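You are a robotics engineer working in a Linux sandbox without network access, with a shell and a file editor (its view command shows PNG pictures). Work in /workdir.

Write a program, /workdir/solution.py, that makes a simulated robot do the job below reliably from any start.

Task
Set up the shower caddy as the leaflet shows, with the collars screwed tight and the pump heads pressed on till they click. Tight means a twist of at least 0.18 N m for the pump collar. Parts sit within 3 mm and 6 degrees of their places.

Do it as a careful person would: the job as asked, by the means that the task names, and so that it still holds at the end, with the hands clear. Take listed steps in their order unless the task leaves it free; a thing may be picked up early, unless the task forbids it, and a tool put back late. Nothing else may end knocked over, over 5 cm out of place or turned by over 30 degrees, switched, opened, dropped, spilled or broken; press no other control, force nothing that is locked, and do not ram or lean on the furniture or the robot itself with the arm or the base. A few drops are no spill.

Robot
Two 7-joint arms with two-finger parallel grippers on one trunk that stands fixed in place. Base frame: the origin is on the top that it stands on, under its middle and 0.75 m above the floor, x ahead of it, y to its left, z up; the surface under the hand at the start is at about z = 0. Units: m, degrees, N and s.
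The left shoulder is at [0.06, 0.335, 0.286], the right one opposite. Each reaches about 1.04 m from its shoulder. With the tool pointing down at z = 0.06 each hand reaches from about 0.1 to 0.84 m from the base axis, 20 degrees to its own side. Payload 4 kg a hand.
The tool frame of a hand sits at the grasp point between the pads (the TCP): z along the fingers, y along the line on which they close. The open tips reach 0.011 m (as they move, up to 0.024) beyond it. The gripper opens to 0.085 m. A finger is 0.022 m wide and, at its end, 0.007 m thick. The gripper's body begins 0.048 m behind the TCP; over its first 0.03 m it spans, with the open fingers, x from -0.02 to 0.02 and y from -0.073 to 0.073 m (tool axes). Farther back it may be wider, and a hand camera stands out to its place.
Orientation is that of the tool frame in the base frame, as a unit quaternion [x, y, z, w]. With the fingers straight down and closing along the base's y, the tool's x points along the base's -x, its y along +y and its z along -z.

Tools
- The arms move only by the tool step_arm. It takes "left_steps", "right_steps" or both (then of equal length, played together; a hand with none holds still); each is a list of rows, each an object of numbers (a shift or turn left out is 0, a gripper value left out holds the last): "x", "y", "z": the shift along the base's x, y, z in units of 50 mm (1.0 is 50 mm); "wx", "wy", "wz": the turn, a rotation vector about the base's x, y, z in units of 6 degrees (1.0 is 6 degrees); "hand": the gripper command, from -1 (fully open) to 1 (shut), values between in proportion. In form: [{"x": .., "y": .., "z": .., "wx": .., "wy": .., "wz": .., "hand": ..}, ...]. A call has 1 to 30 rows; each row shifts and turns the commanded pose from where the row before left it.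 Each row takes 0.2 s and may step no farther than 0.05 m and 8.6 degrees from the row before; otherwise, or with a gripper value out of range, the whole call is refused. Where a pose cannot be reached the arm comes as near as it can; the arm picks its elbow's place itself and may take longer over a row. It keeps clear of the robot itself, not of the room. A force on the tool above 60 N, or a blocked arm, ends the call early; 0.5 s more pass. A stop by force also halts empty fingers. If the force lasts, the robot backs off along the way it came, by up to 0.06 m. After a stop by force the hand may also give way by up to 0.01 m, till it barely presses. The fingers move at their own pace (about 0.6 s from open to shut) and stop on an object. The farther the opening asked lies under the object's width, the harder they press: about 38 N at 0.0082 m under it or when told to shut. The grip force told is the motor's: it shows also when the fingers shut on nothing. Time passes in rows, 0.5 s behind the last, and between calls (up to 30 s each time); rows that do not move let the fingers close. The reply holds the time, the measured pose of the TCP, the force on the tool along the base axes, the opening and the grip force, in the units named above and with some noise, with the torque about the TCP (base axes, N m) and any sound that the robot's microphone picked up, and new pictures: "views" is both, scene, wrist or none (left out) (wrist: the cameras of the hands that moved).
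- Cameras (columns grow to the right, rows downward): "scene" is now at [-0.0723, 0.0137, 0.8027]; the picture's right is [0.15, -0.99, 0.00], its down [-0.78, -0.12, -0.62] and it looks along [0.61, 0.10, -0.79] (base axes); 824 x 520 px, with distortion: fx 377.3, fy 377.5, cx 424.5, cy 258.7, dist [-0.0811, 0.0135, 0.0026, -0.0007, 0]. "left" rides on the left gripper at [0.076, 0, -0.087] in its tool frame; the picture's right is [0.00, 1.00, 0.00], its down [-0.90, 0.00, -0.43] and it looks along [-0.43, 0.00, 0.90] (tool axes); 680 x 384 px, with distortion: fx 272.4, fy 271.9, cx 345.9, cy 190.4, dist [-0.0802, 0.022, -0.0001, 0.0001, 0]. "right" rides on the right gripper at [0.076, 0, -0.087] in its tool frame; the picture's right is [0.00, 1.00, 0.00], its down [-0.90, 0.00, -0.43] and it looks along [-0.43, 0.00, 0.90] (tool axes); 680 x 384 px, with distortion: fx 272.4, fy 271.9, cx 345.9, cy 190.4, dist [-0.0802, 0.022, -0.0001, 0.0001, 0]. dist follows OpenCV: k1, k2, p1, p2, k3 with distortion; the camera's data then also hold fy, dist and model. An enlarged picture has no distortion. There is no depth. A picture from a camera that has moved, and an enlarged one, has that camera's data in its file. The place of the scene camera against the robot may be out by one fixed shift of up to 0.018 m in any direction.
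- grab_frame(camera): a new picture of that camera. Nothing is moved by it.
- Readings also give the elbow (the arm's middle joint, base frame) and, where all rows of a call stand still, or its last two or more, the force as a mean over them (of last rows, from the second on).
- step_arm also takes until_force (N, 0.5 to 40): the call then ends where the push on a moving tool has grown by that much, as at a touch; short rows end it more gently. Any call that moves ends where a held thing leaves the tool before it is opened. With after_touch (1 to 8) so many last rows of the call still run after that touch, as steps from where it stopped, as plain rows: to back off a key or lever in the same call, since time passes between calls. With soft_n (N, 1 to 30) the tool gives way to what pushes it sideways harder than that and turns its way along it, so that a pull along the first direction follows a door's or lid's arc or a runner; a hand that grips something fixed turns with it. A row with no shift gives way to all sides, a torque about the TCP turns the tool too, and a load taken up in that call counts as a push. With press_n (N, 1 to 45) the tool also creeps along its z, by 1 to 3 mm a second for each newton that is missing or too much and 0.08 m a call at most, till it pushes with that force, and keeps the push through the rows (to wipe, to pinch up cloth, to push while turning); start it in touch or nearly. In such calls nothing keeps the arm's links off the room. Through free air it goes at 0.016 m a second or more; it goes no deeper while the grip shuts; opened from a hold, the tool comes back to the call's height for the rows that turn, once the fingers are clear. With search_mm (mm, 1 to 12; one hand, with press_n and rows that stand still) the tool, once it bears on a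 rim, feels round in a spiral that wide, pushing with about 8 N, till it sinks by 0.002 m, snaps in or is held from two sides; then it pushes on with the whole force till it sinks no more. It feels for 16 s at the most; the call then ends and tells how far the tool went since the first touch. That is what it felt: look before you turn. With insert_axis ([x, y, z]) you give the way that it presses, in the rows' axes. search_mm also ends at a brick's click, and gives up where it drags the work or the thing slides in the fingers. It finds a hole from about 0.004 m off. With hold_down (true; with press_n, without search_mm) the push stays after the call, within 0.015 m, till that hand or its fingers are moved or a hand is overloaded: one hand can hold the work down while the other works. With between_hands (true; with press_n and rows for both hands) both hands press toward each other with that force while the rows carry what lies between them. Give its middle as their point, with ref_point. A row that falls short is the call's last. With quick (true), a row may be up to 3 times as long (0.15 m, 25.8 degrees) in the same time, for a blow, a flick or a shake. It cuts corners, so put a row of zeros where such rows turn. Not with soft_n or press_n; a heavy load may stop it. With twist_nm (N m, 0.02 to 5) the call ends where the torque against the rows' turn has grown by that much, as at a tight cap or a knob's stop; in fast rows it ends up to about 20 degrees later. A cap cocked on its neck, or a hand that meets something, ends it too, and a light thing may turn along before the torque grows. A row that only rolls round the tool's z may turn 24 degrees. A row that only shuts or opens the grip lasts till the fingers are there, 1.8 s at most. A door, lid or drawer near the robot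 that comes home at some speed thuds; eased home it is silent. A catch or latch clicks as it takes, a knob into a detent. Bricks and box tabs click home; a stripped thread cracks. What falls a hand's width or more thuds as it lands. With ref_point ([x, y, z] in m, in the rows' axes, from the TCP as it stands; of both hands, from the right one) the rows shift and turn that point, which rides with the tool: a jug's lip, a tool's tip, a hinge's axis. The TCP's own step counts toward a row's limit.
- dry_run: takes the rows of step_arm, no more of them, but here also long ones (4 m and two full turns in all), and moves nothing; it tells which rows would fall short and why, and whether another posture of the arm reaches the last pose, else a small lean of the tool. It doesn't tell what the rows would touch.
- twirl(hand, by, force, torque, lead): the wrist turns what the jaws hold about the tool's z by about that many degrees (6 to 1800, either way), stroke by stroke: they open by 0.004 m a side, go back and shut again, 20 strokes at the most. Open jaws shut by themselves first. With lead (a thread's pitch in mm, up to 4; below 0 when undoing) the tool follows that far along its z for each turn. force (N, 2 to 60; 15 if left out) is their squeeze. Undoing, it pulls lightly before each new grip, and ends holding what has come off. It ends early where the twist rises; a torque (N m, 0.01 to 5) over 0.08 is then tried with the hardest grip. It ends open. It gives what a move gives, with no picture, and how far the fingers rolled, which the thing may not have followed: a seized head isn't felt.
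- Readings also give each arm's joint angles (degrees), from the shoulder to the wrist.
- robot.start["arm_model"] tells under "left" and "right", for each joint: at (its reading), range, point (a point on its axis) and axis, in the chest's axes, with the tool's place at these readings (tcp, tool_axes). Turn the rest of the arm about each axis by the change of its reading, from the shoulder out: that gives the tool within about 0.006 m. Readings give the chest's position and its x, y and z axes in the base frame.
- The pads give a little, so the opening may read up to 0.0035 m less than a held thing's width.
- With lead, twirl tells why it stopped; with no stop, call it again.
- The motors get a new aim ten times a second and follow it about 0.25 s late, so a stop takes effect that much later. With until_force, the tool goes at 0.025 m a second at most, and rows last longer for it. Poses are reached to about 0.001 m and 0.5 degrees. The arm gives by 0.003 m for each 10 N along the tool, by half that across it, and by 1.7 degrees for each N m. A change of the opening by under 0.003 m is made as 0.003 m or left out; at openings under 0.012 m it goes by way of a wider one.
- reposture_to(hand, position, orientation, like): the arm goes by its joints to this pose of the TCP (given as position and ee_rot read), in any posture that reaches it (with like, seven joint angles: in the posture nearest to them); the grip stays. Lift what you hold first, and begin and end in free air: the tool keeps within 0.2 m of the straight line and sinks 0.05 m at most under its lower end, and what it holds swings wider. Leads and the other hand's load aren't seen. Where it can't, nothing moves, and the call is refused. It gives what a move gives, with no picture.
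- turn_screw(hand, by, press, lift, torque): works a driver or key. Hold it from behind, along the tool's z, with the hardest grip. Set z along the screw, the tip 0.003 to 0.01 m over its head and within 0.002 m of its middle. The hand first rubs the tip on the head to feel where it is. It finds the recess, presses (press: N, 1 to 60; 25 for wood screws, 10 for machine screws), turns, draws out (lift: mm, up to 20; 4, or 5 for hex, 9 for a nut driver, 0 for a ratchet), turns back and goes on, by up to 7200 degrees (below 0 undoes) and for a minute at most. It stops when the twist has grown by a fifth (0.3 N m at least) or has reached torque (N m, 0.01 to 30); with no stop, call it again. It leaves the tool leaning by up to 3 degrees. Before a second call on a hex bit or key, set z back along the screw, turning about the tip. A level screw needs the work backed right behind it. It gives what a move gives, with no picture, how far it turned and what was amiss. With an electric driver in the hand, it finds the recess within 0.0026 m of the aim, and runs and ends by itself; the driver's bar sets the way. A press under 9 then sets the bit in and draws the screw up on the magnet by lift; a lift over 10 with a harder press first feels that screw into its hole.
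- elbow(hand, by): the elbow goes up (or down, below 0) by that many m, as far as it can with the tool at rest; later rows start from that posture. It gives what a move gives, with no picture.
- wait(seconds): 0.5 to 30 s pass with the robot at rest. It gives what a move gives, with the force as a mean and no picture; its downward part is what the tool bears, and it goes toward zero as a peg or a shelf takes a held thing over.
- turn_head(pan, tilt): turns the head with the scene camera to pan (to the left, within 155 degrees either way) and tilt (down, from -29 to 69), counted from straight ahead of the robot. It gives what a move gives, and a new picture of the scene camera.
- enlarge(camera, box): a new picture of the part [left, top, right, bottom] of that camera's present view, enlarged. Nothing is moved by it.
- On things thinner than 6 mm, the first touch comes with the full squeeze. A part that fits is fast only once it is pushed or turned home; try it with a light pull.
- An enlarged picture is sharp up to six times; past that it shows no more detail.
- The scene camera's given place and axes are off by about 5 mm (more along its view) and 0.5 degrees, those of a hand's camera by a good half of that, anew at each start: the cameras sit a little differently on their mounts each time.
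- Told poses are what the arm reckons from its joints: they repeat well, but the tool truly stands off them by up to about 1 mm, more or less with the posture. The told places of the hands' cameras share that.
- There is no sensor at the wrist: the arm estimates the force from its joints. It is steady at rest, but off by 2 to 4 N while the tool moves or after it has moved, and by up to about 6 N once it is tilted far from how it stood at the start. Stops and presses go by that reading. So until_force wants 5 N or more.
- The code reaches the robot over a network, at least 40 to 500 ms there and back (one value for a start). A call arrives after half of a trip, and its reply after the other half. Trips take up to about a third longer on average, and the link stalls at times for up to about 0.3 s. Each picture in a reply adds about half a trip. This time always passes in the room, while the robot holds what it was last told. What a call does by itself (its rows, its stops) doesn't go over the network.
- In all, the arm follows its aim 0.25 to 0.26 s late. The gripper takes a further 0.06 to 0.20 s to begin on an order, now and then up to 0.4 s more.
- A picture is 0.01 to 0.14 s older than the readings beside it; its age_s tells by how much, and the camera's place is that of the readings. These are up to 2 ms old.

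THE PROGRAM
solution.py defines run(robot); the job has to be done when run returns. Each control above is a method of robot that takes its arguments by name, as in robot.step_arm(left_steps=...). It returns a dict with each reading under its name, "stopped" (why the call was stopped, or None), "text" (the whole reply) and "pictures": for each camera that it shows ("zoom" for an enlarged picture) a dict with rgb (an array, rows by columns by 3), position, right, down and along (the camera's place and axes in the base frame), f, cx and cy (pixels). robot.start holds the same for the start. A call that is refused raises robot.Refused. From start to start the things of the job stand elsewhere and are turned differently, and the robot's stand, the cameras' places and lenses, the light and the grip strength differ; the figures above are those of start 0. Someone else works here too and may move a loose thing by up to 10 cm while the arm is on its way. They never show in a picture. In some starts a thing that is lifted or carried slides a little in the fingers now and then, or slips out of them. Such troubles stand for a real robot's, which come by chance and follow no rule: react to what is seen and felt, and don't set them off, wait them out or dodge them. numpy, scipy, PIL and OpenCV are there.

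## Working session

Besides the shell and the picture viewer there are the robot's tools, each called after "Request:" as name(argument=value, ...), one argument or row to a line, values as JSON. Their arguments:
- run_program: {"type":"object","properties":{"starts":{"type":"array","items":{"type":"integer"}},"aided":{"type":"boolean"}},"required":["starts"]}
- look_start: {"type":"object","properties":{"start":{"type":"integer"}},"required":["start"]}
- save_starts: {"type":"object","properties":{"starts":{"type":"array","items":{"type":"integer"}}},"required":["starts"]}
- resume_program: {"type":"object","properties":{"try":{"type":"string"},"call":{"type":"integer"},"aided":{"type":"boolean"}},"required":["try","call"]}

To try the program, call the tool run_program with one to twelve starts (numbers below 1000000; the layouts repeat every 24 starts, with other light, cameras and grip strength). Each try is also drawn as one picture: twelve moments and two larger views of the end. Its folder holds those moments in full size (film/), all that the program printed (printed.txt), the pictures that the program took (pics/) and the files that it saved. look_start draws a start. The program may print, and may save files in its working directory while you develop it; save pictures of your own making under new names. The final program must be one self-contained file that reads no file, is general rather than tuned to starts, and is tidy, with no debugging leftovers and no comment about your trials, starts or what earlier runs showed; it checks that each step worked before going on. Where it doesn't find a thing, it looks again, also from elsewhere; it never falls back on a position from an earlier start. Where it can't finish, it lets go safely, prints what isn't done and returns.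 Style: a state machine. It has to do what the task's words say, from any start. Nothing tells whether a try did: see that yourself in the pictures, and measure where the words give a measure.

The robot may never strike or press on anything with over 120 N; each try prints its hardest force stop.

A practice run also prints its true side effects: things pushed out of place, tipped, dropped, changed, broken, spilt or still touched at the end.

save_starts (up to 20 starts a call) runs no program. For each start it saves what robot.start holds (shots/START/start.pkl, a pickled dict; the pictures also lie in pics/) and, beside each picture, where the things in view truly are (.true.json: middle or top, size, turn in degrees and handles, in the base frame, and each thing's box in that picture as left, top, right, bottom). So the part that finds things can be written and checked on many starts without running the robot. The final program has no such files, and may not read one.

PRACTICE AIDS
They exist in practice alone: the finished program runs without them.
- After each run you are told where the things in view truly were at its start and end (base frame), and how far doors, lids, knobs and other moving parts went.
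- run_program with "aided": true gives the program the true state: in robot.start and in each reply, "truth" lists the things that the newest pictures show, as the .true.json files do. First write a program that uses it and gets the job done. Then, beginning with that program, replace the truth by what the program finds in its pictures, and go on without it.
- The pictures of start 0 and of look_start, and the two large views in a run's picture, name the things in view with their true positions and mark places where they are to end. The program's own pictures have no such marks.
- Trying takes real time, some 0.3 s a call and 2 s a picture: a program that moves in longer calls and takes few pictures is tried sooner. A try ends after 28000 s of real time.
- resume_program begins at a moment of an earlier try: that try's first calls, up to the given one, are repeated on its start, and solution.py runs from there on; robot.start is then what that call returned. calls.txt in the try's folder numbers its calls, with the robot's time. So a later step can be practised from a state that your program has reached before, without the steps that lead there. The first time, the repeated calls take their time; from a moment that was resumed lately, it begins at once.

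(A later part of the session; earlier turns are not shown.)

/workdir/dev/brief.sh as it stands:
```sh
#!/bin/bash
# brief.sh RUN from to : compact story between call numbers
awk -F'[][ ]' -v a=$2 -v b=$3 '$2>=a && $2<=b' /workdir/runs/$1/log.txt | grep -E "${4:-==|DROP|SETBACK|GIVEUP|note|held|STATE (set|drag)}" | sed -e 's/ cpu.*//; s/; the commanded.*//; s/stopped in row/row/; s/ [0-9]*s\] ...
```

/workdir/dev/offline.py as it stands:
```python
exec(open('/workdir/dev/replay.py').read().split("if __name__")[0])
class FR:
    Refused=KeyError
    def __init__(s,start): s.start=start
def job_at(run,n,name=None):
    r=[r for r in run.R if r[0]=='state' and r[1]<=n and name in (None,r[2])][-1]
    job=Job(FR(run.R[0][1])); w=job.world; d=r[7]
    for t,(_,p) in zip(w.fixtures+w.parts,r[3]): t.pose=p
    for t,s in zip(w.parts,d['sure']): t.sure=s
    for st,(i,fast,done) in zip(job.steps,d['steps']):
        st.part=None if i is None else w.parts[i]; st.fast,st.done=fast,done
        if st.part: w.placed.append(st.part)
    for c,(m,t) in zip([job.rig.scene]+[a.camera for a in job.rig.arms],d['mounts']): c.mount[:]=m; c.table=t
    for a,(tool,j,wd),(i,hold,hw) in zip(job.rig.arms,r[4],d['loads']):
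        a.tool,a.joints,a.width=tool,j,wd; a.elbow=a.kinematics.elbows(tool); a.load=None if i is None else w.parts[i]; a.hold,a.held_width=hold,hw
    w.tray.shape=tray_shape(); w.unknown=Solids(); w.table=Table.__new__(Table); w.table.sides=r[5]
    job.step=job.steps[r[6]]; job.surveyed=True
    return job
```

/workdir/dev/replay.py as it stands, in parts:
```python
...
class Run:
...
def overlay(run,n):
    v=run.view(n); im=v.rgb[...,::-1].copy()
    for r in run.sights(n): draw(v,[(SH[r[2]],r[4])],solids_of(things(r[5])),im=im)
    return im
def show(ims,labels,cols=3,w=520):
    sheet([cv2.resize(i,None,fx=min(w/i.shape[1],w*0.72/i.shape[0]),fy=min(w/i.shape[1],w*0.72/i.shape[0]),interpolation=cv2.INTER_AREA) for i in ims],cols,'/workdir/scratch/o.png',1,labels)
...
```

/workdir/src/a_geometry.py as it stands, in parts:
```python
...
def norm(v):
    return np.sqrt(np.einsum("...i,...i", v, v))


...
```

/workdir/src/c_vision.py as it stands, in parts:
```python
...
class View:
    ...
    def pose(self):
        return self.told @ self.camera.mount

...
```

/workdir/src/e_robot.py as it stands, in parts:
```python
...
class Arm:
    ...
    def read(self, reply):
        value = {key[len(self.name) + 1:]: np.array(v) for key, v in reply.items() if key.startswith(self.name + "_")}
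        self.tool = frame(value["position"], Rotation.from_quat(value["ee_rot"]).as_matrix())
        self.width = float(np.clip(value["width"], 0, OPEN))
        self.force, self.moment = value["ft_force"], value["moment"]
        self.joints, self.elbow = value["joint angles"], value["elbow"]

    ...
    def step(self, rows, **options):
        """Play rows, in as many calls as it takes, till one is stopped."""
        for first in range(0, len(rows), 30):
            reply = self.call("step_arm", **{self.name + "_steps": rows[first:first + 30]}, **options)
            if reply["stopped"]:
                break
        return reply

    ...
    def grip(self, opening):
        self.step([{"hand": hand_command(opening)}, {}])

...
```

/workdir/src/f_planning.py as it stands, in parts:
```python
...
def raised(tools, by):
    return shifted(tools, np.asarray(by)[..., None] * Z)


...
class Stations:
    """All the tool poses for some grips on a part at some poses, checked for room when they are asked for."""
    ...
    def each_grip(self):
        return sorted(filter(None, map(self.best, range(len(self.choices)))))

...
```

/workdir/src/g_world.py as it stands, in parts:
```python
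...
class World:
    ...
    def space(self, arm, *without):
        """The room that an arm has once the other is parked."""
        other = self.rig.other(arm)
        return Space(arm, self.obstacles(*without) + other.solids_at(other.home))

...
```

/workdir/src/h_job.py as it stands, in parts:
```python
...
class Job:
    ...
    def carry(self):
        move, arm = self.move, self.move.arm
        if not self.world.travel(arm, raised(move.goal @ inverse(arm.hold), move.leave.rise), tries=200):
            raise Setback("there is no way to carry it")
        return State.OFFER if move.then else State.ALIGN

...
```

```bash
cd /workdir && n=$(grep -m1 "== head" runs/019_start6/log.txt | sed 's/^\[//; s/ .*//'); dev/brief.sh 019_start6 $n 700 '==|DROP|SETBACK|GIVEUP|note|STATE (set|drag|insp)' 140 | grep -v "on purpose" | head -45
```

```text
[182] == head right cost 0.1 lean 0 w 24 from [361.8,139.8,22.0] y39.9 t0.0
[190] DROP head row 14/17 [561.7,-174.3,163.3] y41.4 t0.3
[191] == head right cost 0.2 lean 0 w 24 from [313.6,197.3,22.0] y39.9 t0.0
[199] DROP head row 18/19 [561.1,-174.5,163.7] y41.0 t0.2
[200] == head right cost 0.2 lean 0 w 24 from [265.5,254.8,22.0] y39.9 t0.0
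[214] SETBACK head in lower : it does not go in
[215] == head right cost 0.1 lean 0 w 24 from [560.3,-174.1,162.3] y39.2 t0.3
[226] SETBACK head in lower : it does not go in
[227] == head right cost 0.1 lean 12 w 24 from [561.5,-176.2,164.5] y41.1 t0.4
[238] SETBACK head in lower : it does not go in
[239] == head right cost 0.1 lean 15 w 24 from [562.2,-173.5,163.6] y40.7 t0.3
[247] SETBACK head in lower : it does not go in
[248] == head right cost 0.1 lean 16 w 24 from [566.5,-175.5,163.3] y42.2 t0.2
[254] SETBACK head in align : it has slid too far in the fingers
[255] STATE set_down
[262] note head [628.2,-24.7,0.0] y151.0 t0.0 p0.70 c0.22 s1.52
[267] note head [628.4,-25.1,0.0] y150.1 t0.0 p0.75 c0.47 s3.47
[267] == head right cost 0.4 lean 0 w 24 from [628.4,-25.1,0.0] y150.1 t0.0
[284] SETBACK head in lower : it does not go in
[285] == head right cost 0.1 lean 9 w 24 from [561.8,-175.1,162.5] y41.9 t0.2
[296] SETBACK head in lower : it does not go in
[297] == head right cost 0.1 lean 11 w 24 from [563.7,-173.9,162.1] y41.8 t0.1
[308] SETBACK head in lower : it does not go in
[309] == head right cost 0.2 lean 19 w 24 from [562.1,-175.5,162.9] y42.2 t0.3
[332] SETBACK head in press : it does not click
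[332] GIVEUP head
[334] note head [363.1,33.4,30.0] y-143.5 t0.0 p0.41 c0.80 s1.39
[339] note head [365.8,22.4,27.4] y8.0 t11.9 p0.32 c0.80 s2.10
[344] note head [387.0,36.8,30.0] y-142.3 t0.0 p0.36 c0.65 s2.32
[349] note head [367.1,24.9,24.3] y4.6 t8.1 p0.28 c0.66 s1.90
[352] note head [452.3,-63.6,26.9] y68.0 t8.8 p0.16 c0.77 s1.78
[355] note head [447.8,-68.3,26.5] y62.4 t9.5 p0.22 c0.68 s1.83
[360] note head [446.0,-53.2,27.7] y56.2 t20.6 p0.20 c0.80 s2.06
[364] note head [561.9,-173.5,164.2] y43.3 t3.9 p0.12 c-0.38 s-0.56
[367] note head [406.8,52.4,19.7] y-42.9 t45.1 p0.26 c0.54 s1.39
[372] note head [389.8,43.9,34.6] y24.4 t30.7 p0.27 c0.65 s1.88
[376] note head [452.4,-67.7,43.2] y-64.4 t166.1 p0.22 c0.70 s1.63
[383] note head [451.8,-65.0,45.7] y-66.4 t164.2 p0.26 c0.70 s1.88
[386] note head [394.2,37.0,30.0] y-3.6 t0.0 p0.20 c0.48 s1.60
[390] note head [438.3,-24.3,23.7] y-164.9 t52.7 p0.39 c0.36 s1.20
[395] note head [439.8,-25.6,26.4] y-166.5 t53.0 p0.38 c0.41 s1.54
[399] note head [393.5,35.1,26.5] y26.4 t11.7 p0.29 c0.70 s2.03
[406] note head [388.3,37.8,27.0] y-144.1 t0.5 p0.32 c0.63 s1.99
[409] SETBACK head in find : the head is not to be found
[411] note head [385.3,38.5,25.1] y-128.1 t10.0 p0.31 c0.63 s2.02
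```

```bash
cd /workdir && dev/brief.sh 019_start14 100 700 '==|DROP|SETBACK|GIVEUP|note|STATE (set|drag|insp)' 140 | grep -v "on purpose" | head -50
```

```text
[108] == collar right cost 0.5 lean 0 w 34 from [463.3,227.2,9.9] y-34.9 t0.0
[116] DROP collar row 5/12 [484.0,133.8,184.4] y-40.2 t0.3
[117] == collar right cost 0.9 lean 7 w 34 from [324.2,355.3,9.9] y147.0 t0.0
[125] DROP collar row 3/21 [447.7,189.2,149.1] y126.0 t1.2
[126] == collar right cost 1.9 lean 17 w 34 from [205.4,76.8,0.0] y178.2 t0.0
[129] SETBACK collar in approach : it is not where it was
[131] note collar [434.6,227.9,19.2] y24.1 t179.0 p0.76 c0.83 s1.71
[136] note collar [428.5,225.2,28.4] y-57.7 t180.0 p0.68 c0.63 s2.72
[136] == collar left cost 2.1 lean 180 w 34 THEN right cost 2.1 lean 0 w 34 from [428.5,225.2,28.4] y-57.7 t180.0
[156] DROP collar row 13/18 [495.5,80.1,170.0] y175.3 t5.6
[159] note collar [374.3,154.1,49.4] y143.6 t31.5 p0.40 c0.25 s0.66
[164] note collar [397.0,154.3,19.2] y-9.3 t22.1 p0.21 c0.41 s0.61 TRUE[15.7,1.6,-8.7] t0 y-89.0
[167] note collar [410.4,158.8,9.9] y36.3 t0.0 p0.62 c0.84 s2.92 TRUE[0.6,0.2,-0.2] t0 y-89.0
[172] note collar [410.1,159.1,9.9] y-58.6 t0.0 p0.65 c0.61 s2.62 TRUE[0.9,-0.1,-0.2] t0 y-89.0
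[172] == collar left cost 0.9 lean 7 w 34 from [410.1,159.1,9.9] y-58.6 t0.0
[199] == head left cost 0.5 lean 0 w 24 from [382.1,162.2,21.9] y45.2 t0.0
[208] DROP head row 2/26 [383.3,161.9,167.5] y51.7 t0.3
[209] == head left cost 1.0 lean 0 w 24 from [328.8,215.1,21.9] y45.2 t0.0
[217] DROP head row 7/27 [365.4,187.1,167.4] y77.4 t0.2
[218] == head right cost 1.0 lean 0 w 24 from [275.6,267.9,22.0] y45.2 t0.0
[248] note head [468.2,-15.9,36.1] y105.4 t68.5 p0.36 c0.69 s1.81
[254] note head [466.0,-5.4,54.3] y-83.9 t142.1 p0.31 c0.78 s2.14
[257] note head [362.7,174.2,13.5] y-1.7 t25.0 p0.39 c0.54 s2.00 TRUE[2.7,-3.2,-0.0] t81 y133.0
[263] note head [365.8,161.3,20.7] y-14.4 t81.8 p0.69 c0.64 s2.90 TRUE[0.4,1.0,-1.4] t81 y133.0
[263] STATE drag
[277] note head [450.2,126.6,11.5] y54.0 t64.1 p0.24 c-0.94 s-0.80
[280] note head [376.6,164.6,20.1] y-93.5 t81.2 p0.51 c0.78 s2.34 TRUE[10.2,-2.7,-14.2] t81 y117.0
[285] note head [376.8,164.4,20.5] y-31.3 t83.2 p0.62 c0.77 s3.00 TRUE[1.0,0.9,-1.4] t81 y117.0
[285] STATE drag
[296] note head [388.0,141.1,18.9] y-35.6 t81.8 p0.75 c0.77 s3.10 TRUE[1.7,0.4,0.2] t81 y112.0
[296] STATE drag
[308] note head [388.3,139.8,19.6] y-35.1 t81.7 p0.73 c0.71 s2.90 TRUE[1.3,1.5,-0.3] t81 y113.0
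[308] STATE drag
[319] note head [388.7,139.9,19.7] y-36.9 t82.3 p0.57 c0.61 s2.41 TRUE[1.6,1.4,-6.0] t81 y113.0
[319] STATE drag
[331] note head [404.4,138.3,0.2] y120.5 t13.5 p0.35 c0.01 s0.52 TRUE[2.9,-3.5,6.3] t81 y113.0
[334] note head [388.9,141.1,19.3] y-34.2 t82.3 p0.69 c0.73 s3.20 TRUE[0.8,0.0,0.0] t81 y113.0
[340] note head [388.8,141.2,19.6] y-34.4 t82.0 p0.65 c0.69 s3.08 TRUE[0.9,-0.1,-0.4] t81 y113.0
[340] STATE drag
[352] note head [396.0,140.5,31.2] y-37.9 t118.4 p0.43 c0.57 s1.36 TRUE[-1.6,-0.1,-2.6] t81 y113.0
[352] STATE drag
[362] note head [389.2,141.0,19.8] y-34.3 t81.8 p0.78 c0.71 s2.50 TRUE[0.5,0.2,-0.4] t81 y113.0
[362] STATE drag
[373] note head [423.0,84.1,9.0] y42.8 t23.4 p0.32 c0.06 s0.46
[376] note head [377.5,130.6,18.0] y-153.8 t78.0 p0.49 c0.74 s2.28 TRUE[11.7,-3.4,-12.5] t81 y117.0
[381] note head [384.2,136.8,31.4] y-26.3 t163.0 p0.47 c0.78 s2.84 TRUE[-1.1,-0.9,-2.1] t81 y117.0
[381] == head left cost 3.9 lean 180 w 19 THEN right cost 3.9 lean 7 w 24 from [384.2,136.8,31.4] y-26.3 t163.0
[401] DROP head row 6/17 [510.7,78.3,195.7] y-143.1 t49.4
[405] note head [476.9,1.1,32.2] y-84.1 t30.8 p0.33 c0.85 s1.41
[410] note head [493.1,-16.2,23.9] y129.8 t41.7 p0.29 c0.68 s2.05
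```

```bash
cd /workdir && export OMP_NUM_THREADS=1 OPENBLAS_NUM_THREADS=1
cat > scratch/p1.py <<'EOF'
exec(open('/workdir/dev/offline.py').read())
run=Run('019_start14')
for n in (263,296):
    job=job_at(run,n,'plan'); step=job.step; kind=step.kind
    part=[p for p in job.loose_parts if p.sure][0]
    print(n,part.pose.round(3))
    for arm in job.rig.arms:
        sp=job.world.space(arm,part)
        t=Stations(sp,kind.grips+kind.pickups,part.pose@kind.symmetries,kind.lift,0.018).each_grip()
        l=Stations(sp,kind.grips,raised(job.seat,step.drop)@kind.symmetries,step.entry,0.008).each_grip()
        print(arm.name,len(kind.grips),len(kind.pickups),'takes',len(t),[(round(s.cost,1),s.grip.width) for s in t[:6]],'leaves',len(l))
ims=[overlay(run,n) for n in (257,260,262,263,268,269) if n in run.V]
show(ims,[str(i) for i in range(len(ims))])
EOF
python3 scratch/p1.py; dev/brief.sh 019_start14 263 325 'feel|step_arm' 150
```

```text
[268] step_arm right {'until_force': 6} row 11 (right hand): FORCE F [1.5,-1.0,1.4] w 0.0028
[268] feel met=True tool [377.3,176.1,59.4] y100.3 t159.9 part F[1.5,-1.0,1.4]
[289] step_arm left {'until_force': 6} row 11 (left hand): FORCE F [1.5,-2.0,2.7] w 0.0024
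[289] feel met=True tool [397.0,172.2,56.3] y39.8 t160.1 part F[1.5,-2.0,2.7]
[301] step_arm right {'until_force': 6} row 11 (right hand): FORCE F [0.1,1.2,0.9] w 0.0028
[301] feel met=True tool [402.8,142.4,55.7] y20.1 t179.8 part F[0.1,1.2,0.9]
[312] step_arm right {'until_force': 6} row 10 (right hand): FORCE F [-0.1,-1.1,-0.2] w 0.0032
[312] feel met=True tool [404.3,142.4,56.6] y60.3 t179.5 part F[-0.1,-1.1,-0.2]
[324] step_arm left {'until_force': 6} row 11 (left hand): FORCE F [0.5,-3.3,1.7] w 0.004
[324] feel met=True tool [401.9,134.5,56.2] y-100.0 t160.3 part F[0.5,-3.3,1.7]Traceback (most recent call last):
  File "/workdir/scratch/p1.py", line 5, in <module>
    part=[p for p in job.loose_parts if p.sure][0]
         ~~~~~~~~~~~~~~~~~~~~~~~~~~~~~~~~~~~~~~^^^
IndexError: list index out of range
```

```bash
cd /workdir && export OMP_NUM_THREADS=1 OPENBLAS_NUM_THREADS=1 && sed -i "s/job=job_at(run,n,'plan'); step=job.step/job=job_at(run,n,'plan'); job.step=step=job.steps[10]/" scratch/p1.py && python3 scratch/p1.py
```

```text
263 [[ 0.94  -0.196  0.28   0.366]
 [-0.241  0.202  0.949  0.161]
 [-0.243 -0.96   0.142  0.021]
 [ 0.     0.     0.     1.   ]]
left 222 938 takes 8 [(np.float64(1.3), 0.0194), (np.float64(1.4), 0.0194), (np.float64(1.6), 0.0194), (np.float64(1.7), 0.0194), (np.float64(2.0), 0.0194), (np.float64(2.2), 0.0194)] leaves 156
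right 222 938 takes 8 [(np.float64(1.2), 0.0194), (np.float64(1.3), 0.0194), (np.float64(1.3), 0.0194), (np.float64(1.4), 0.0194), (np.float64(1.7), 0.0194), (np.float64(1.9), 0.0194)] leaves 118
296 [[ 0.79  -0.106  0.604  0.388]
 [-0.565  0.256  0.784  0.141]
 [-0.238 -0.961  0.142  0.019]
 [ 0.     0.     0.     1.   ]]
left 222 938 takes 18 [(np.float64(1.6), 0.006), (np.float64(1.7), 0.006), (np.float64(1.7), 0.006), (np.float64(1.9), 0.006), (np.float64(2.0), 0.006), (np.float64(2.1), 0.0194)] leaves 156
right 222 938 takes 32 [(np.float64(0.8), 0.0194), (np.float64(0.9), 0.0194), (np.float64(1.1), 0.006), (np.float64(1.2), 0.0194), (np.float64(1.2), 0.006), (np.float64(1.3), 0.006)] leaves 118
```

View /workdir/scratch/o.png

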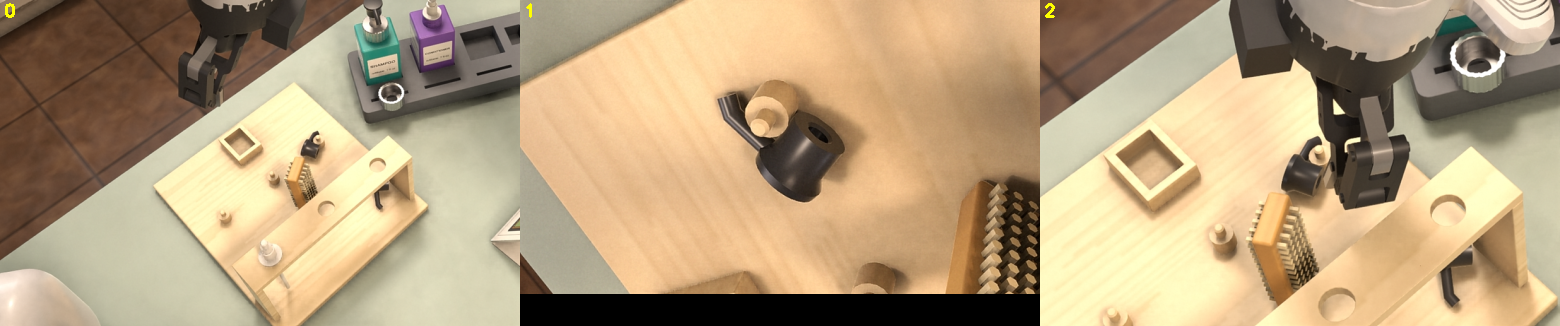

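```bash
cd /workdir && dev/brief.sh 019_start10 45 700 '==|DROP|SETBACK|GIVEUP|note|STATE (set|drag|insp)' 150 | grep -v "on purpose" | head -34; dev/brief.sh 019_start3 218 700 '==|DROP|SETBACK|GIVEUP|note|STATE (set|drag|insp)' 150 | grep -v "on purpose" | head -12
```

```text
[47] == teal bottle right cost 0.2 lean 0 w 50 from [701.2,-303.0,10.9] y41.8 t0.0
[55] DROP teal bottle row 12/18 [634.7,-23.6,111.6] y101.1 t0.4
[58] note teal bottle [639.6,-64.6,49.6] y98.6 t111.2 p0.80 c0.79 s1.26 TRUE[-8.4,2.5,8.7] t112 y-171.0
[63] note teal bottle [631.7,-63.4,58.1] y-80.9 t111.7 p0.87 c0.81 s2.96 TRUE[-0.9,1.0,0.7] t112 y-171.0
[63] == teal bottle right cost 2.8 lean 90 w 50 THEN left cost 2.8 lean 21 w 25 from [631.7,-63.4,58.1] y-80.9 t111.7
[94] == purple bottle right cost 0.5 lean 0 w 50 from [651.1,-247.5,10.9] y132.1 t0.0
[103] DROP purple bottle row 3/10 [580.5,-82.5,58.7] y107.8 t0.3
[106] note purple bottle [620.1,-177.1,23.9] y-145.6 t90.0 p0.80 c0.51 s1.60 TRUE[-0.4,-0.3,1.1] t90 y-60.0
[111] note purple bottle [619.4,-177.3,23.9] y122.9 t90.0 p0.75 c0.66 s2.92 TRUE[0.2,-0.2,1.1] t90 y-60.0
[111] == purple bottle right cost 4.7 lean 70 w 50 from [619.4,-177.3,23.9] y122.9 t90.0
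[129] == orange bottle right cost 0.3 lean 0 w 50 from [751.1,-359.1,10.9] y-138.1 t0.0
[138] DROP orange bottle row 9/18 [488.7,-54.0,231.1] y-168.9 t0.2
[142] note orange bottle [488.7,-77.7,53.9] y-113.6 t90.0 p0.82 c0.73 s1.87 TRUE[-0.2,-0.8,1.1] t90 y66.0
[147] note orange bottle [488.2,-77.7,53.9] y66.4 t90.0 p0.82 c0.76 s3.35 TRUE[0.3,-0.9,1.1] t90 y66.0
[147] == orange bottle left cost 3.0 lean 51 w 50 from [488.2,-77.7,53.9] y66.4 t90.0
[163] == tube left cost 0.3 lean 7 w 14 from [289.4,71.6,115.9] y45.0 t0.0
[171] DROP tube row 9/13 [635.2,-23.3,237.2] y56.0 t0.2
[172] == tube right cost 0.4 lean 0 w 14 from [236.4,124.6,115.9] y45.0 t0.0
[181] DROP tube row 12/14 [634.6,-23.4,227.4] y-3.5 t0.3
[182] == tube right cost 0.4 lean 7 w 14 from [183.3,177.7,116.0] y45.0 t0.0
[196] SETBACK tube in align : the right arm was stopped: row 5 (right hand): the arm was blocked
[197] == tube right cost 0.1 lean 12 w 14 from [638.3,-22.4,246.1] y-33.7 t1.0
[204] SETBACK tube in align : the right arm was stopped: row 5 (right hand): the force on the tool passed its limit at 64 N (the readings are from aft
[205] == tube right cost 0.1 lean 14 w 14 from [638.4,-22.3,246.5] y-34.0 t0.8
[212] SETBACK tube in align : the right arm was stopped: row 4 (right hand): the force on the tool passed its limit at 65 N (the readings are from aft
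[213] == tube right cost 0.1 lean 15 w 14 from [638.6,-22.5,246.3] y-34.1 t1.0
[220] SETBACK tube in align : the right arm was stopped: row 5 (right hand): the force on the tool passed its limit at 64 N (the readings are from aft
[221] == tube right cost 0.1 lean 16 w 14 from [638.9,-21.9,246.6] y-33.9 t1.0
[228] SETBACK tube in align : the right arm was stopped: row 4 (right hand): the force on the tool passed its limit at 64 N (the readings are from aft
[229] == tube right cost 0.1 lean 17 w 14 from [639.4,-21.1,246.7] y-33.9 t1.0
[236] SETBACK tube in align : the right arm was stopped: row 5 (right hand): the force on the tool passed its limit at 65 N (the readings are from aft
[237] == tube right cost 0.1 lean 20 w 14 from [639.3,-21.0,246.3] y-33.7 t1.1
[244] SETBACK tube in align : the right arm was stopped: row 5 (right hand): the force on the tool passed its limit at 64 N (the readings are from aft
[245] == tube right cost 0.1 lean 21 w 14 from [639.7,-21.2,246.0] y-33.9 t1.2
[223] SETBACK tube in lower : it does not go in
[224] == tube left cost 0.0 lean 0 w 14 from [372.9,-66.2,226.2] y-57.1 t0.3
[235] SETBACK tube in lower : it does not go in
[236] == tube left cost 0.2 lean 10 w 14 from [369.7,-67.6,226.3] y-57.1 t0.1
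[247] SETBACK tube in lower : it does not go in
[248] == tube left cost 0.4 lean 14 w 14 from [370.3,-67.4,226.1] y-56.8 t0.4
[258] SETBACK tube in lower : it does not go in
[259] == tube left cost 1.0 lean 18 w 14 from [370.4,-66.2,227.2] y-56.5 t0.2
[267] SETBACK tube in lower : it does not go in
[268] == tube left cost 0.9 lean 19 w 14 from [371.5,-67.5,226.4] y-56.8 t0.2
[279] SETBACK tube in lower : it does not go in
[280] == tube left cost 0.6 lean 21 w 14 from [366.1,-62.1,227.3] y-56.2 t0.6
```

```bash
cd /workdir && cat > scratch/col.py <<'EOF'
import re,glob,collections,numpy as np
D=collections.defaultdict(list)
for f in glob.glob('/workdir/runs/01[89]_*/log.txt'):
    for l in open(f):
        m=re.search(r'(sight|note) ([a-z ]+?) [#\[].* p([\d.]+) .*c(-?[\d.]+)(?: s\S+)?(?: TRUE(\[.*?\]))?',l)
        if m and m[2]!='caddy':
            true=m[5] and np.linalg.norm(eval(m[5]))<(4 if 'head' not in m[2] else 12)
            if true or (m[1]=='sight' and float(m[3])>0.5): D[m[1],m[2].split()[-1]].append((float(m[4]),float(m[3]),f[14:25]+l[:6]))
for k,v in sorted(D.items()):
    v.sort(); print(k,len(v),'c min',[(a,b) for a,b,_ in v[:5]],'p min',sorted(b for _,b,_ in v)[:4], v[0][2])
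EOF
python3 scratch/col.py
```

```text
('note', 'bottle') 62 c min [(0.42, 0.75), (0.43, 0.75), (0.47, 0.52), (0.5, 0.72), (0.51, 0.55)] p min [0.52, 0.55, 0.56, 0.57] 018_start1/[39 96
('note', 'brush') 30 c min [(-0.08, 0.71), (0.05, 0.65), (0.06, 0.6), (0.09, 0.77), (0.23, 0.65)] p min [0.52, 0.54, 0.58, 0.59] 018_start22[446 1
('note', 'collar') 19 c min [(0.41, 0.71), (0.61, 0.6), (0.61, 0.65), (0.66, 0.62), (0.74, 0.58)] p min [0.5, 0.55, 0.55, 0.56] 019_start5/[143 3
('note', 'dish') 20 c min [(0.5, 0.74), (0.51, 0.71), (0.56, 0.78), (0.58, 0.79), (0.59, 0.71)] p min [0.68, 0.71, 0.71, 0.71] 018_start1/[39 96
('note', 'grid') 27 c min [(0.29, 0.75), (0.49, 0.63), (0.5, 0.65), (0.51, 0.63), (0.52, 0.71)] p min [0.59, 0.61, 0.62, 0.62] 018_start13[364 9
('note', 'head') 15 c min [(0.01, 0.35), (0.11, 0.49), (0.19, 0.68), (0.19, 0.74), (0.54, 0.39)] p min [0.35, 0.39, 0.43, 0.47] 019_start14[331 8
('note', 'plate') 30 c min [(0.48, 0.51), (0.61, 0.74), (0.62, 0.75), (0.62, 0.77), (0.7, 0.79)] p min [0.51, 0.62, 0.68, 0.69] 019_start16[220 4
('note', 'soap') 20 c min [(0.47, 0.66), (0.53, 0.53), (0.64, 0.66), (0.71, 0.61), (0.72, 0.6)] p min [0.45, 0.49, 0.51, 0.53] 018_start13[39 10
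('note', 'tube') 1 c min [(0.49, 0.69)] p min [0.69] 019_start3/[321 7
('sight', 'bottle') 256 c min [(0.0, 0.0), (0.0, 0.0), (0.0, 0.0), (0.0, 0.0), (0.0, 0.0)] p min [0.0, 0.0, 0.0, 0.0] 019_start3/[332 7
('sight', 'brush') 33 c min [(-0.28, 0.77), (-0.12, 0.76), (-0.04, 0.65), (-0.04, 0.71), (0.04, 0.77)] p min [0.57, 0.57, 0.62, 0.62] 018_start22[449 1
('sight', 'collar') 87 c min [(-0.16, 0.7), (-0.13, 0.66), (-0.1, 0.59), (-0.1, 0.62), (-0.1, 0.64)] p min [0.47, 0.56, 0.56, 0.56] 018_start22[158 3
('sight', 'dish') 31 c min [(-0.2, 0.66), (-0.19, 0.73), (-0.13, 0.75), (-0.11, 0.71), (0.0, 0.74)] p min [0.64, 0.66, 0.7, 0.71] 018_start18[408 1
('sight', 'grid') 23 c min [(0.27, 0.77), (0.37, 0.74), (0.4, 0.67), (0.4, 0.79), (0.42, 0.74)] p min [0.62, 0.67, 0.69, 0.7] 018_start13[384 1
('sight', 'head') 83 c min [(-0.16, 0.26), (0.08, 0.57), (0.14, 0.56), (0.15, 0.57), (0.15, 0.75)] p min [0.26, 0.31, 0.36, 0.43] 018_start19[260 8
('sight', 'plate') 84 c min [(-0.46, 0.55), (-0.39, 0.63), (-0.15, 0.79), (-0.11, 0.78), (-0.07, 0.76)] p min [0.54, 0.55, 0.56, 0.56] 019_start11[113 2
('sight', 'soap') 30 c min [(-0.49, 0.52), (0.5, 0.67), (0.55, 0.66), (0.55, 0.74), (0.58, 0.65)] p min [0.52, 0.55, 0.56, 0.61] 019_start16[419 7
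('sight', 'tube') 68 c min [(-0.22, 0.58), (-0.1, 0.62), (-0.08, 0.64), (-0.02, 0.39), (0.02, 0.69)] p min [0.39, 0.53, 0.53, 0.53] 019_start5/[82 17
```

```bash
cd /workdir && dev/brief.sh 019_start14 226 243 '.' 170 | head -24; cat src/a_geometry.py | sed -n '1,280p' | grep -nE "^def |^class |    def " | tr '\n' ';' | cut -c1-2200
```

```text
[228] held head #[227,228] firm p0.78 loose p0.79 [0.0,0.1,0.1] [-0.2,-0.2,0.2] firm (0.73:1.6/0.78:1.0)
[228] sight caddy #[227] d[-1.2,-0.5,0.1] r[0.0,0.0,-0.4] p0.74 (0.74:0.3) c0.17 TRUE[2.0,0.3,-1.4] t0 y-73.0
[228] sight teal bottle #[227] d[-0.6,-0.8,-0.0] r[-0.0,0.0,1.2] p0.80 (0.80:0.6) c0.71 TRUE[1.8,1.0,-0.3] t0 y-162.0
[229] feel met=False tool [493.6,84.7,186.9] y-163.2 t179.7 part [494.0,84.8,158.0] y-163.2 t0.2 F[1.7,0.0,0.2]
[230] step_arm right {'until_force': 6} row 5 (right hand): FORCE F [-0.5,-1.4,2.0] w 0.0236
[230] feel met=True tool [494.1,84.8,181.0] y-163.7 t179.7 part [494.5,85.2,152.1] y-163.7 t0.2 F[-0.5,-1.4,2.0]
[231] push (17,1.6) {} tool [494.7,85.4,179.1] y-163.8 t179.5 part [495.3,85.8,150.2] y-163.8 t0.6 F[-2.4,-4.6,16.8]
[232] push (2,1.8) {} tool [494.2,85.0,179.0] y-163.7 t179.7 part [494.6,85.4,150.1] y-163.7 t0.2 F[0.2,-2.1,3.0]
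[233] grip 0.04 w=0.0404
[236] sight head #[235,236] d[0.5,-0.7,0.5] r[0.6,0.0,-0.2] p0.77 (0.74:1.7/0.76:1.8) c0.36
[236] STATE press
[237] elbow right {'by': 0.03248552622288148} F [0.1,-0.9,1.1] w 0.0404
[239] step_arm right {'until_force': 6} row 9 (right hand): FORCE F [1.0,-1.9,4.7] w 0.0028
[239] feel met=True tool [495.3,85.9,194.0] y46.9 t179.7 part F[1.0,-1.9,4.7]
[240] step_arm right {'press_n': 30} heard: snap F [-2.5,-5.3,29.6] w 0.0
[240] push (30,2) {} tool [496.7,87.1,188.3] y46.9 t179.2 part F[-2.5,-5.3,29.6]
[241] push (2,1.8) {} tool [495.4,85.4,188.3] y46.9 t179.9 part F[0.7,-1.0,2.6]
[242] step_arm right {} row 4 (right hand): the held thing left the tool
20:def norm(v):;24:def unit(v):;28:def rotation_of(vector):;33:def turn(axis, degrees):;37:def frame(position=(0, 0, 0), rotation=np.eye(3)):;45:def at(x=0.0, y=0.0, z=0.0, yaw=0.0):;50:def inverse(pose):;55:def spin(pose, vectors):;59:def apply(pose, points):;63:def shifted(pose, by):;67:def nudged(pose, twist):;72:def difference(to, start):;78:def angle_between(a, b):;82:def heading(vector):;86:def wrapped(degrees):;90:def spaced(low, high, step):;96:class Solids:;99:    def __init__(self, poses=(), halves=(), rounds=()):;104:    def __add__(self, other):;109:    def __len__(self):;112:    def moved(self, pose):;115:    def grown(self, by):;118:    def only(self, keep):;121:    def local(self, points):;126:    def distances(self, points):;134:    def near(self, points, reach):;139:    def entries(self, eye, points):;153:    def hide(self, eye, points):;157:class Shape:;160:    def __init__(self, colours="", step=3.0, trust=1.0):;171:    def middle(self):;175:    def radius(self):;179:    def upset(self):;184:    def cloud(self):;187:    def add_edge(self, points, tangent, first, second, radius=0.0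):;193:    def add_skin(self, points, normal, area):;198:    def box(self, size, middle, upright=0.0, level=0.0, axes=np.eye(3), drawn=True):;217:    def outline(self, size, middle, axes=np.eye(3)):;228:    def circle(self, radius, middle, up, axes=np.eye(3), sunk=False):;234:    def cylinder(self, diameter, low, high, base=(0, 0, 0), axes=np.eye(3), rims=(-1, 1), drawn=True):;253:    def bore(self, diameter, level, up):;258:    def lettering(self, length, depth, levels):;265:    def contour(self, pose, eye):;
```

```bash
cd /workdir && n=$(grep -m1 "STATE inspect" runs/019_start14/log.txt | sed 's/^\[//; s/ .*//'); dev/brief.sh 019_start14 $((n-60)) $((n+45)) '==|DROP|SETBACK|GIVEUP|note|STATE (set|drag|insp)|sight|met=True' 165 | grep -v "on purpose" | tail -26
```

```text
[625] note head [483.9,-9.1,32.6] y-93.5 t101.5 p0.24 c0.60 s1.40
[633] note head [487.9,-1.4,26.5] y-100.6 t22.1 p0.31 c0.61 s1.78
[637] note head [513.7,81.0,194.7] y-148.3 t56.4 p0.14 c-0.41 s-1.50
[641] note head [457.1,95.1,36.9] y-19.3 t46.6 p0.38 c0.55 s2.05
[646] note head [451.4,94.1,38.3] y-10.3 t37.5 p0.40 c0.49 s1.92
[649] note head [440.4,105.9,50.9] y96.8 t109.4 p0.43 c0.61 s1.76
[656] note head [440.5,105.8,51.0] y78.4 t110.9 p0.45 c0.61 s1.86
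[656] == head right cost 3.4 lean 140 w 19 THEN left cost 3.4 lean 7 w 24 from [440.5,105.8,51.0] y78.4 t110.9
[660] sight head #[659,660] d[1.1,1.1,0.6] r[-0.7,-0.1,-3.7] p0.37 (0.31:1.1/0.40:1.2) c0.41
[664] SETBACK head in grasp : the fingers missed it
[664] GIVEUP head
[664] STATE inspect
[674] sight purple bottle #[673,674] d[2.0,0.4,-0.8] r[0.8,0.8,1.4] p0.29 (0.39:0.7/0.21:0.9) c0.17 TRUE[4.0,-8.5,0.6] t0 y17.0
[679] note purple bottle [521.4,4.7,7.7] y17.9 t0.2 p0.68 c0.65 s2.15 TRUE[1.7,0.2,0.0] t0 y17.0
[679] SETBACK purple bottle in check : it does not sit in its place
[679] == purple bottle right cost 3.6 lean 33 w 50 from [521.4,4.7,7.7] y17.9 t0.2
[683] sight purple bottle #[682,683] d[0.4,-0.4,0.5] r[-0.1,0.1,-0.3] p0.74 (0.74:0.9/0.72:1.0) c0.61 TRUE[1.1,0.5,-0.5] t0 y17.0
[689] sight caddy #[688] d[3.5,0.6,0.2] r[-0.0,0.0,0.8] p0.60 (0.60:0.6) c0.14 TRUE[3.5,-9.3,-1.4] t0 y-73.0
[692] sight caddy #[691] d[-0.2,0.3,0.3] r[-0.0,0.0,0.0] p0.60 (0.60:0.6) c0.33 TRUE[3.8,-9.6,-1.5] t0 y-73.0
[694] feel met=True tool [521.1,5.2,120.5] y-72.6 t147.3 part [517.7,14.7,30.6] y17.5 t0.2 F[0.6,1.4,0.5]
[697] SETBACK purple bottle in lower : it does not go in
[698] == purple bottle right cost 1.1 lean 33 w 50 from [517.3,14.3,38.7] y17.7 t0.4
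[701] sight caddy #[700] d[0.4,-0.6,0.2] r[-0.0,0.0,0.0] p0.60 (0.60:0.6) c0.12 TRUE[4.4,-9.0,-1.5] t0 y-73.0
[703] feel met=True tool [522.4,4.8,120.5] y-72.3 t147.5 part [519.1,14.2,30.8] y17.8 t0.2 F[1.0,0.7,3.0]
[706] SETBACK purple bottle in lower : it does not go in
[707] == purple bottle right cost 1.1 lean 33 w 50 from [517.7,15.9,38.9] y17.0 t0.1
```

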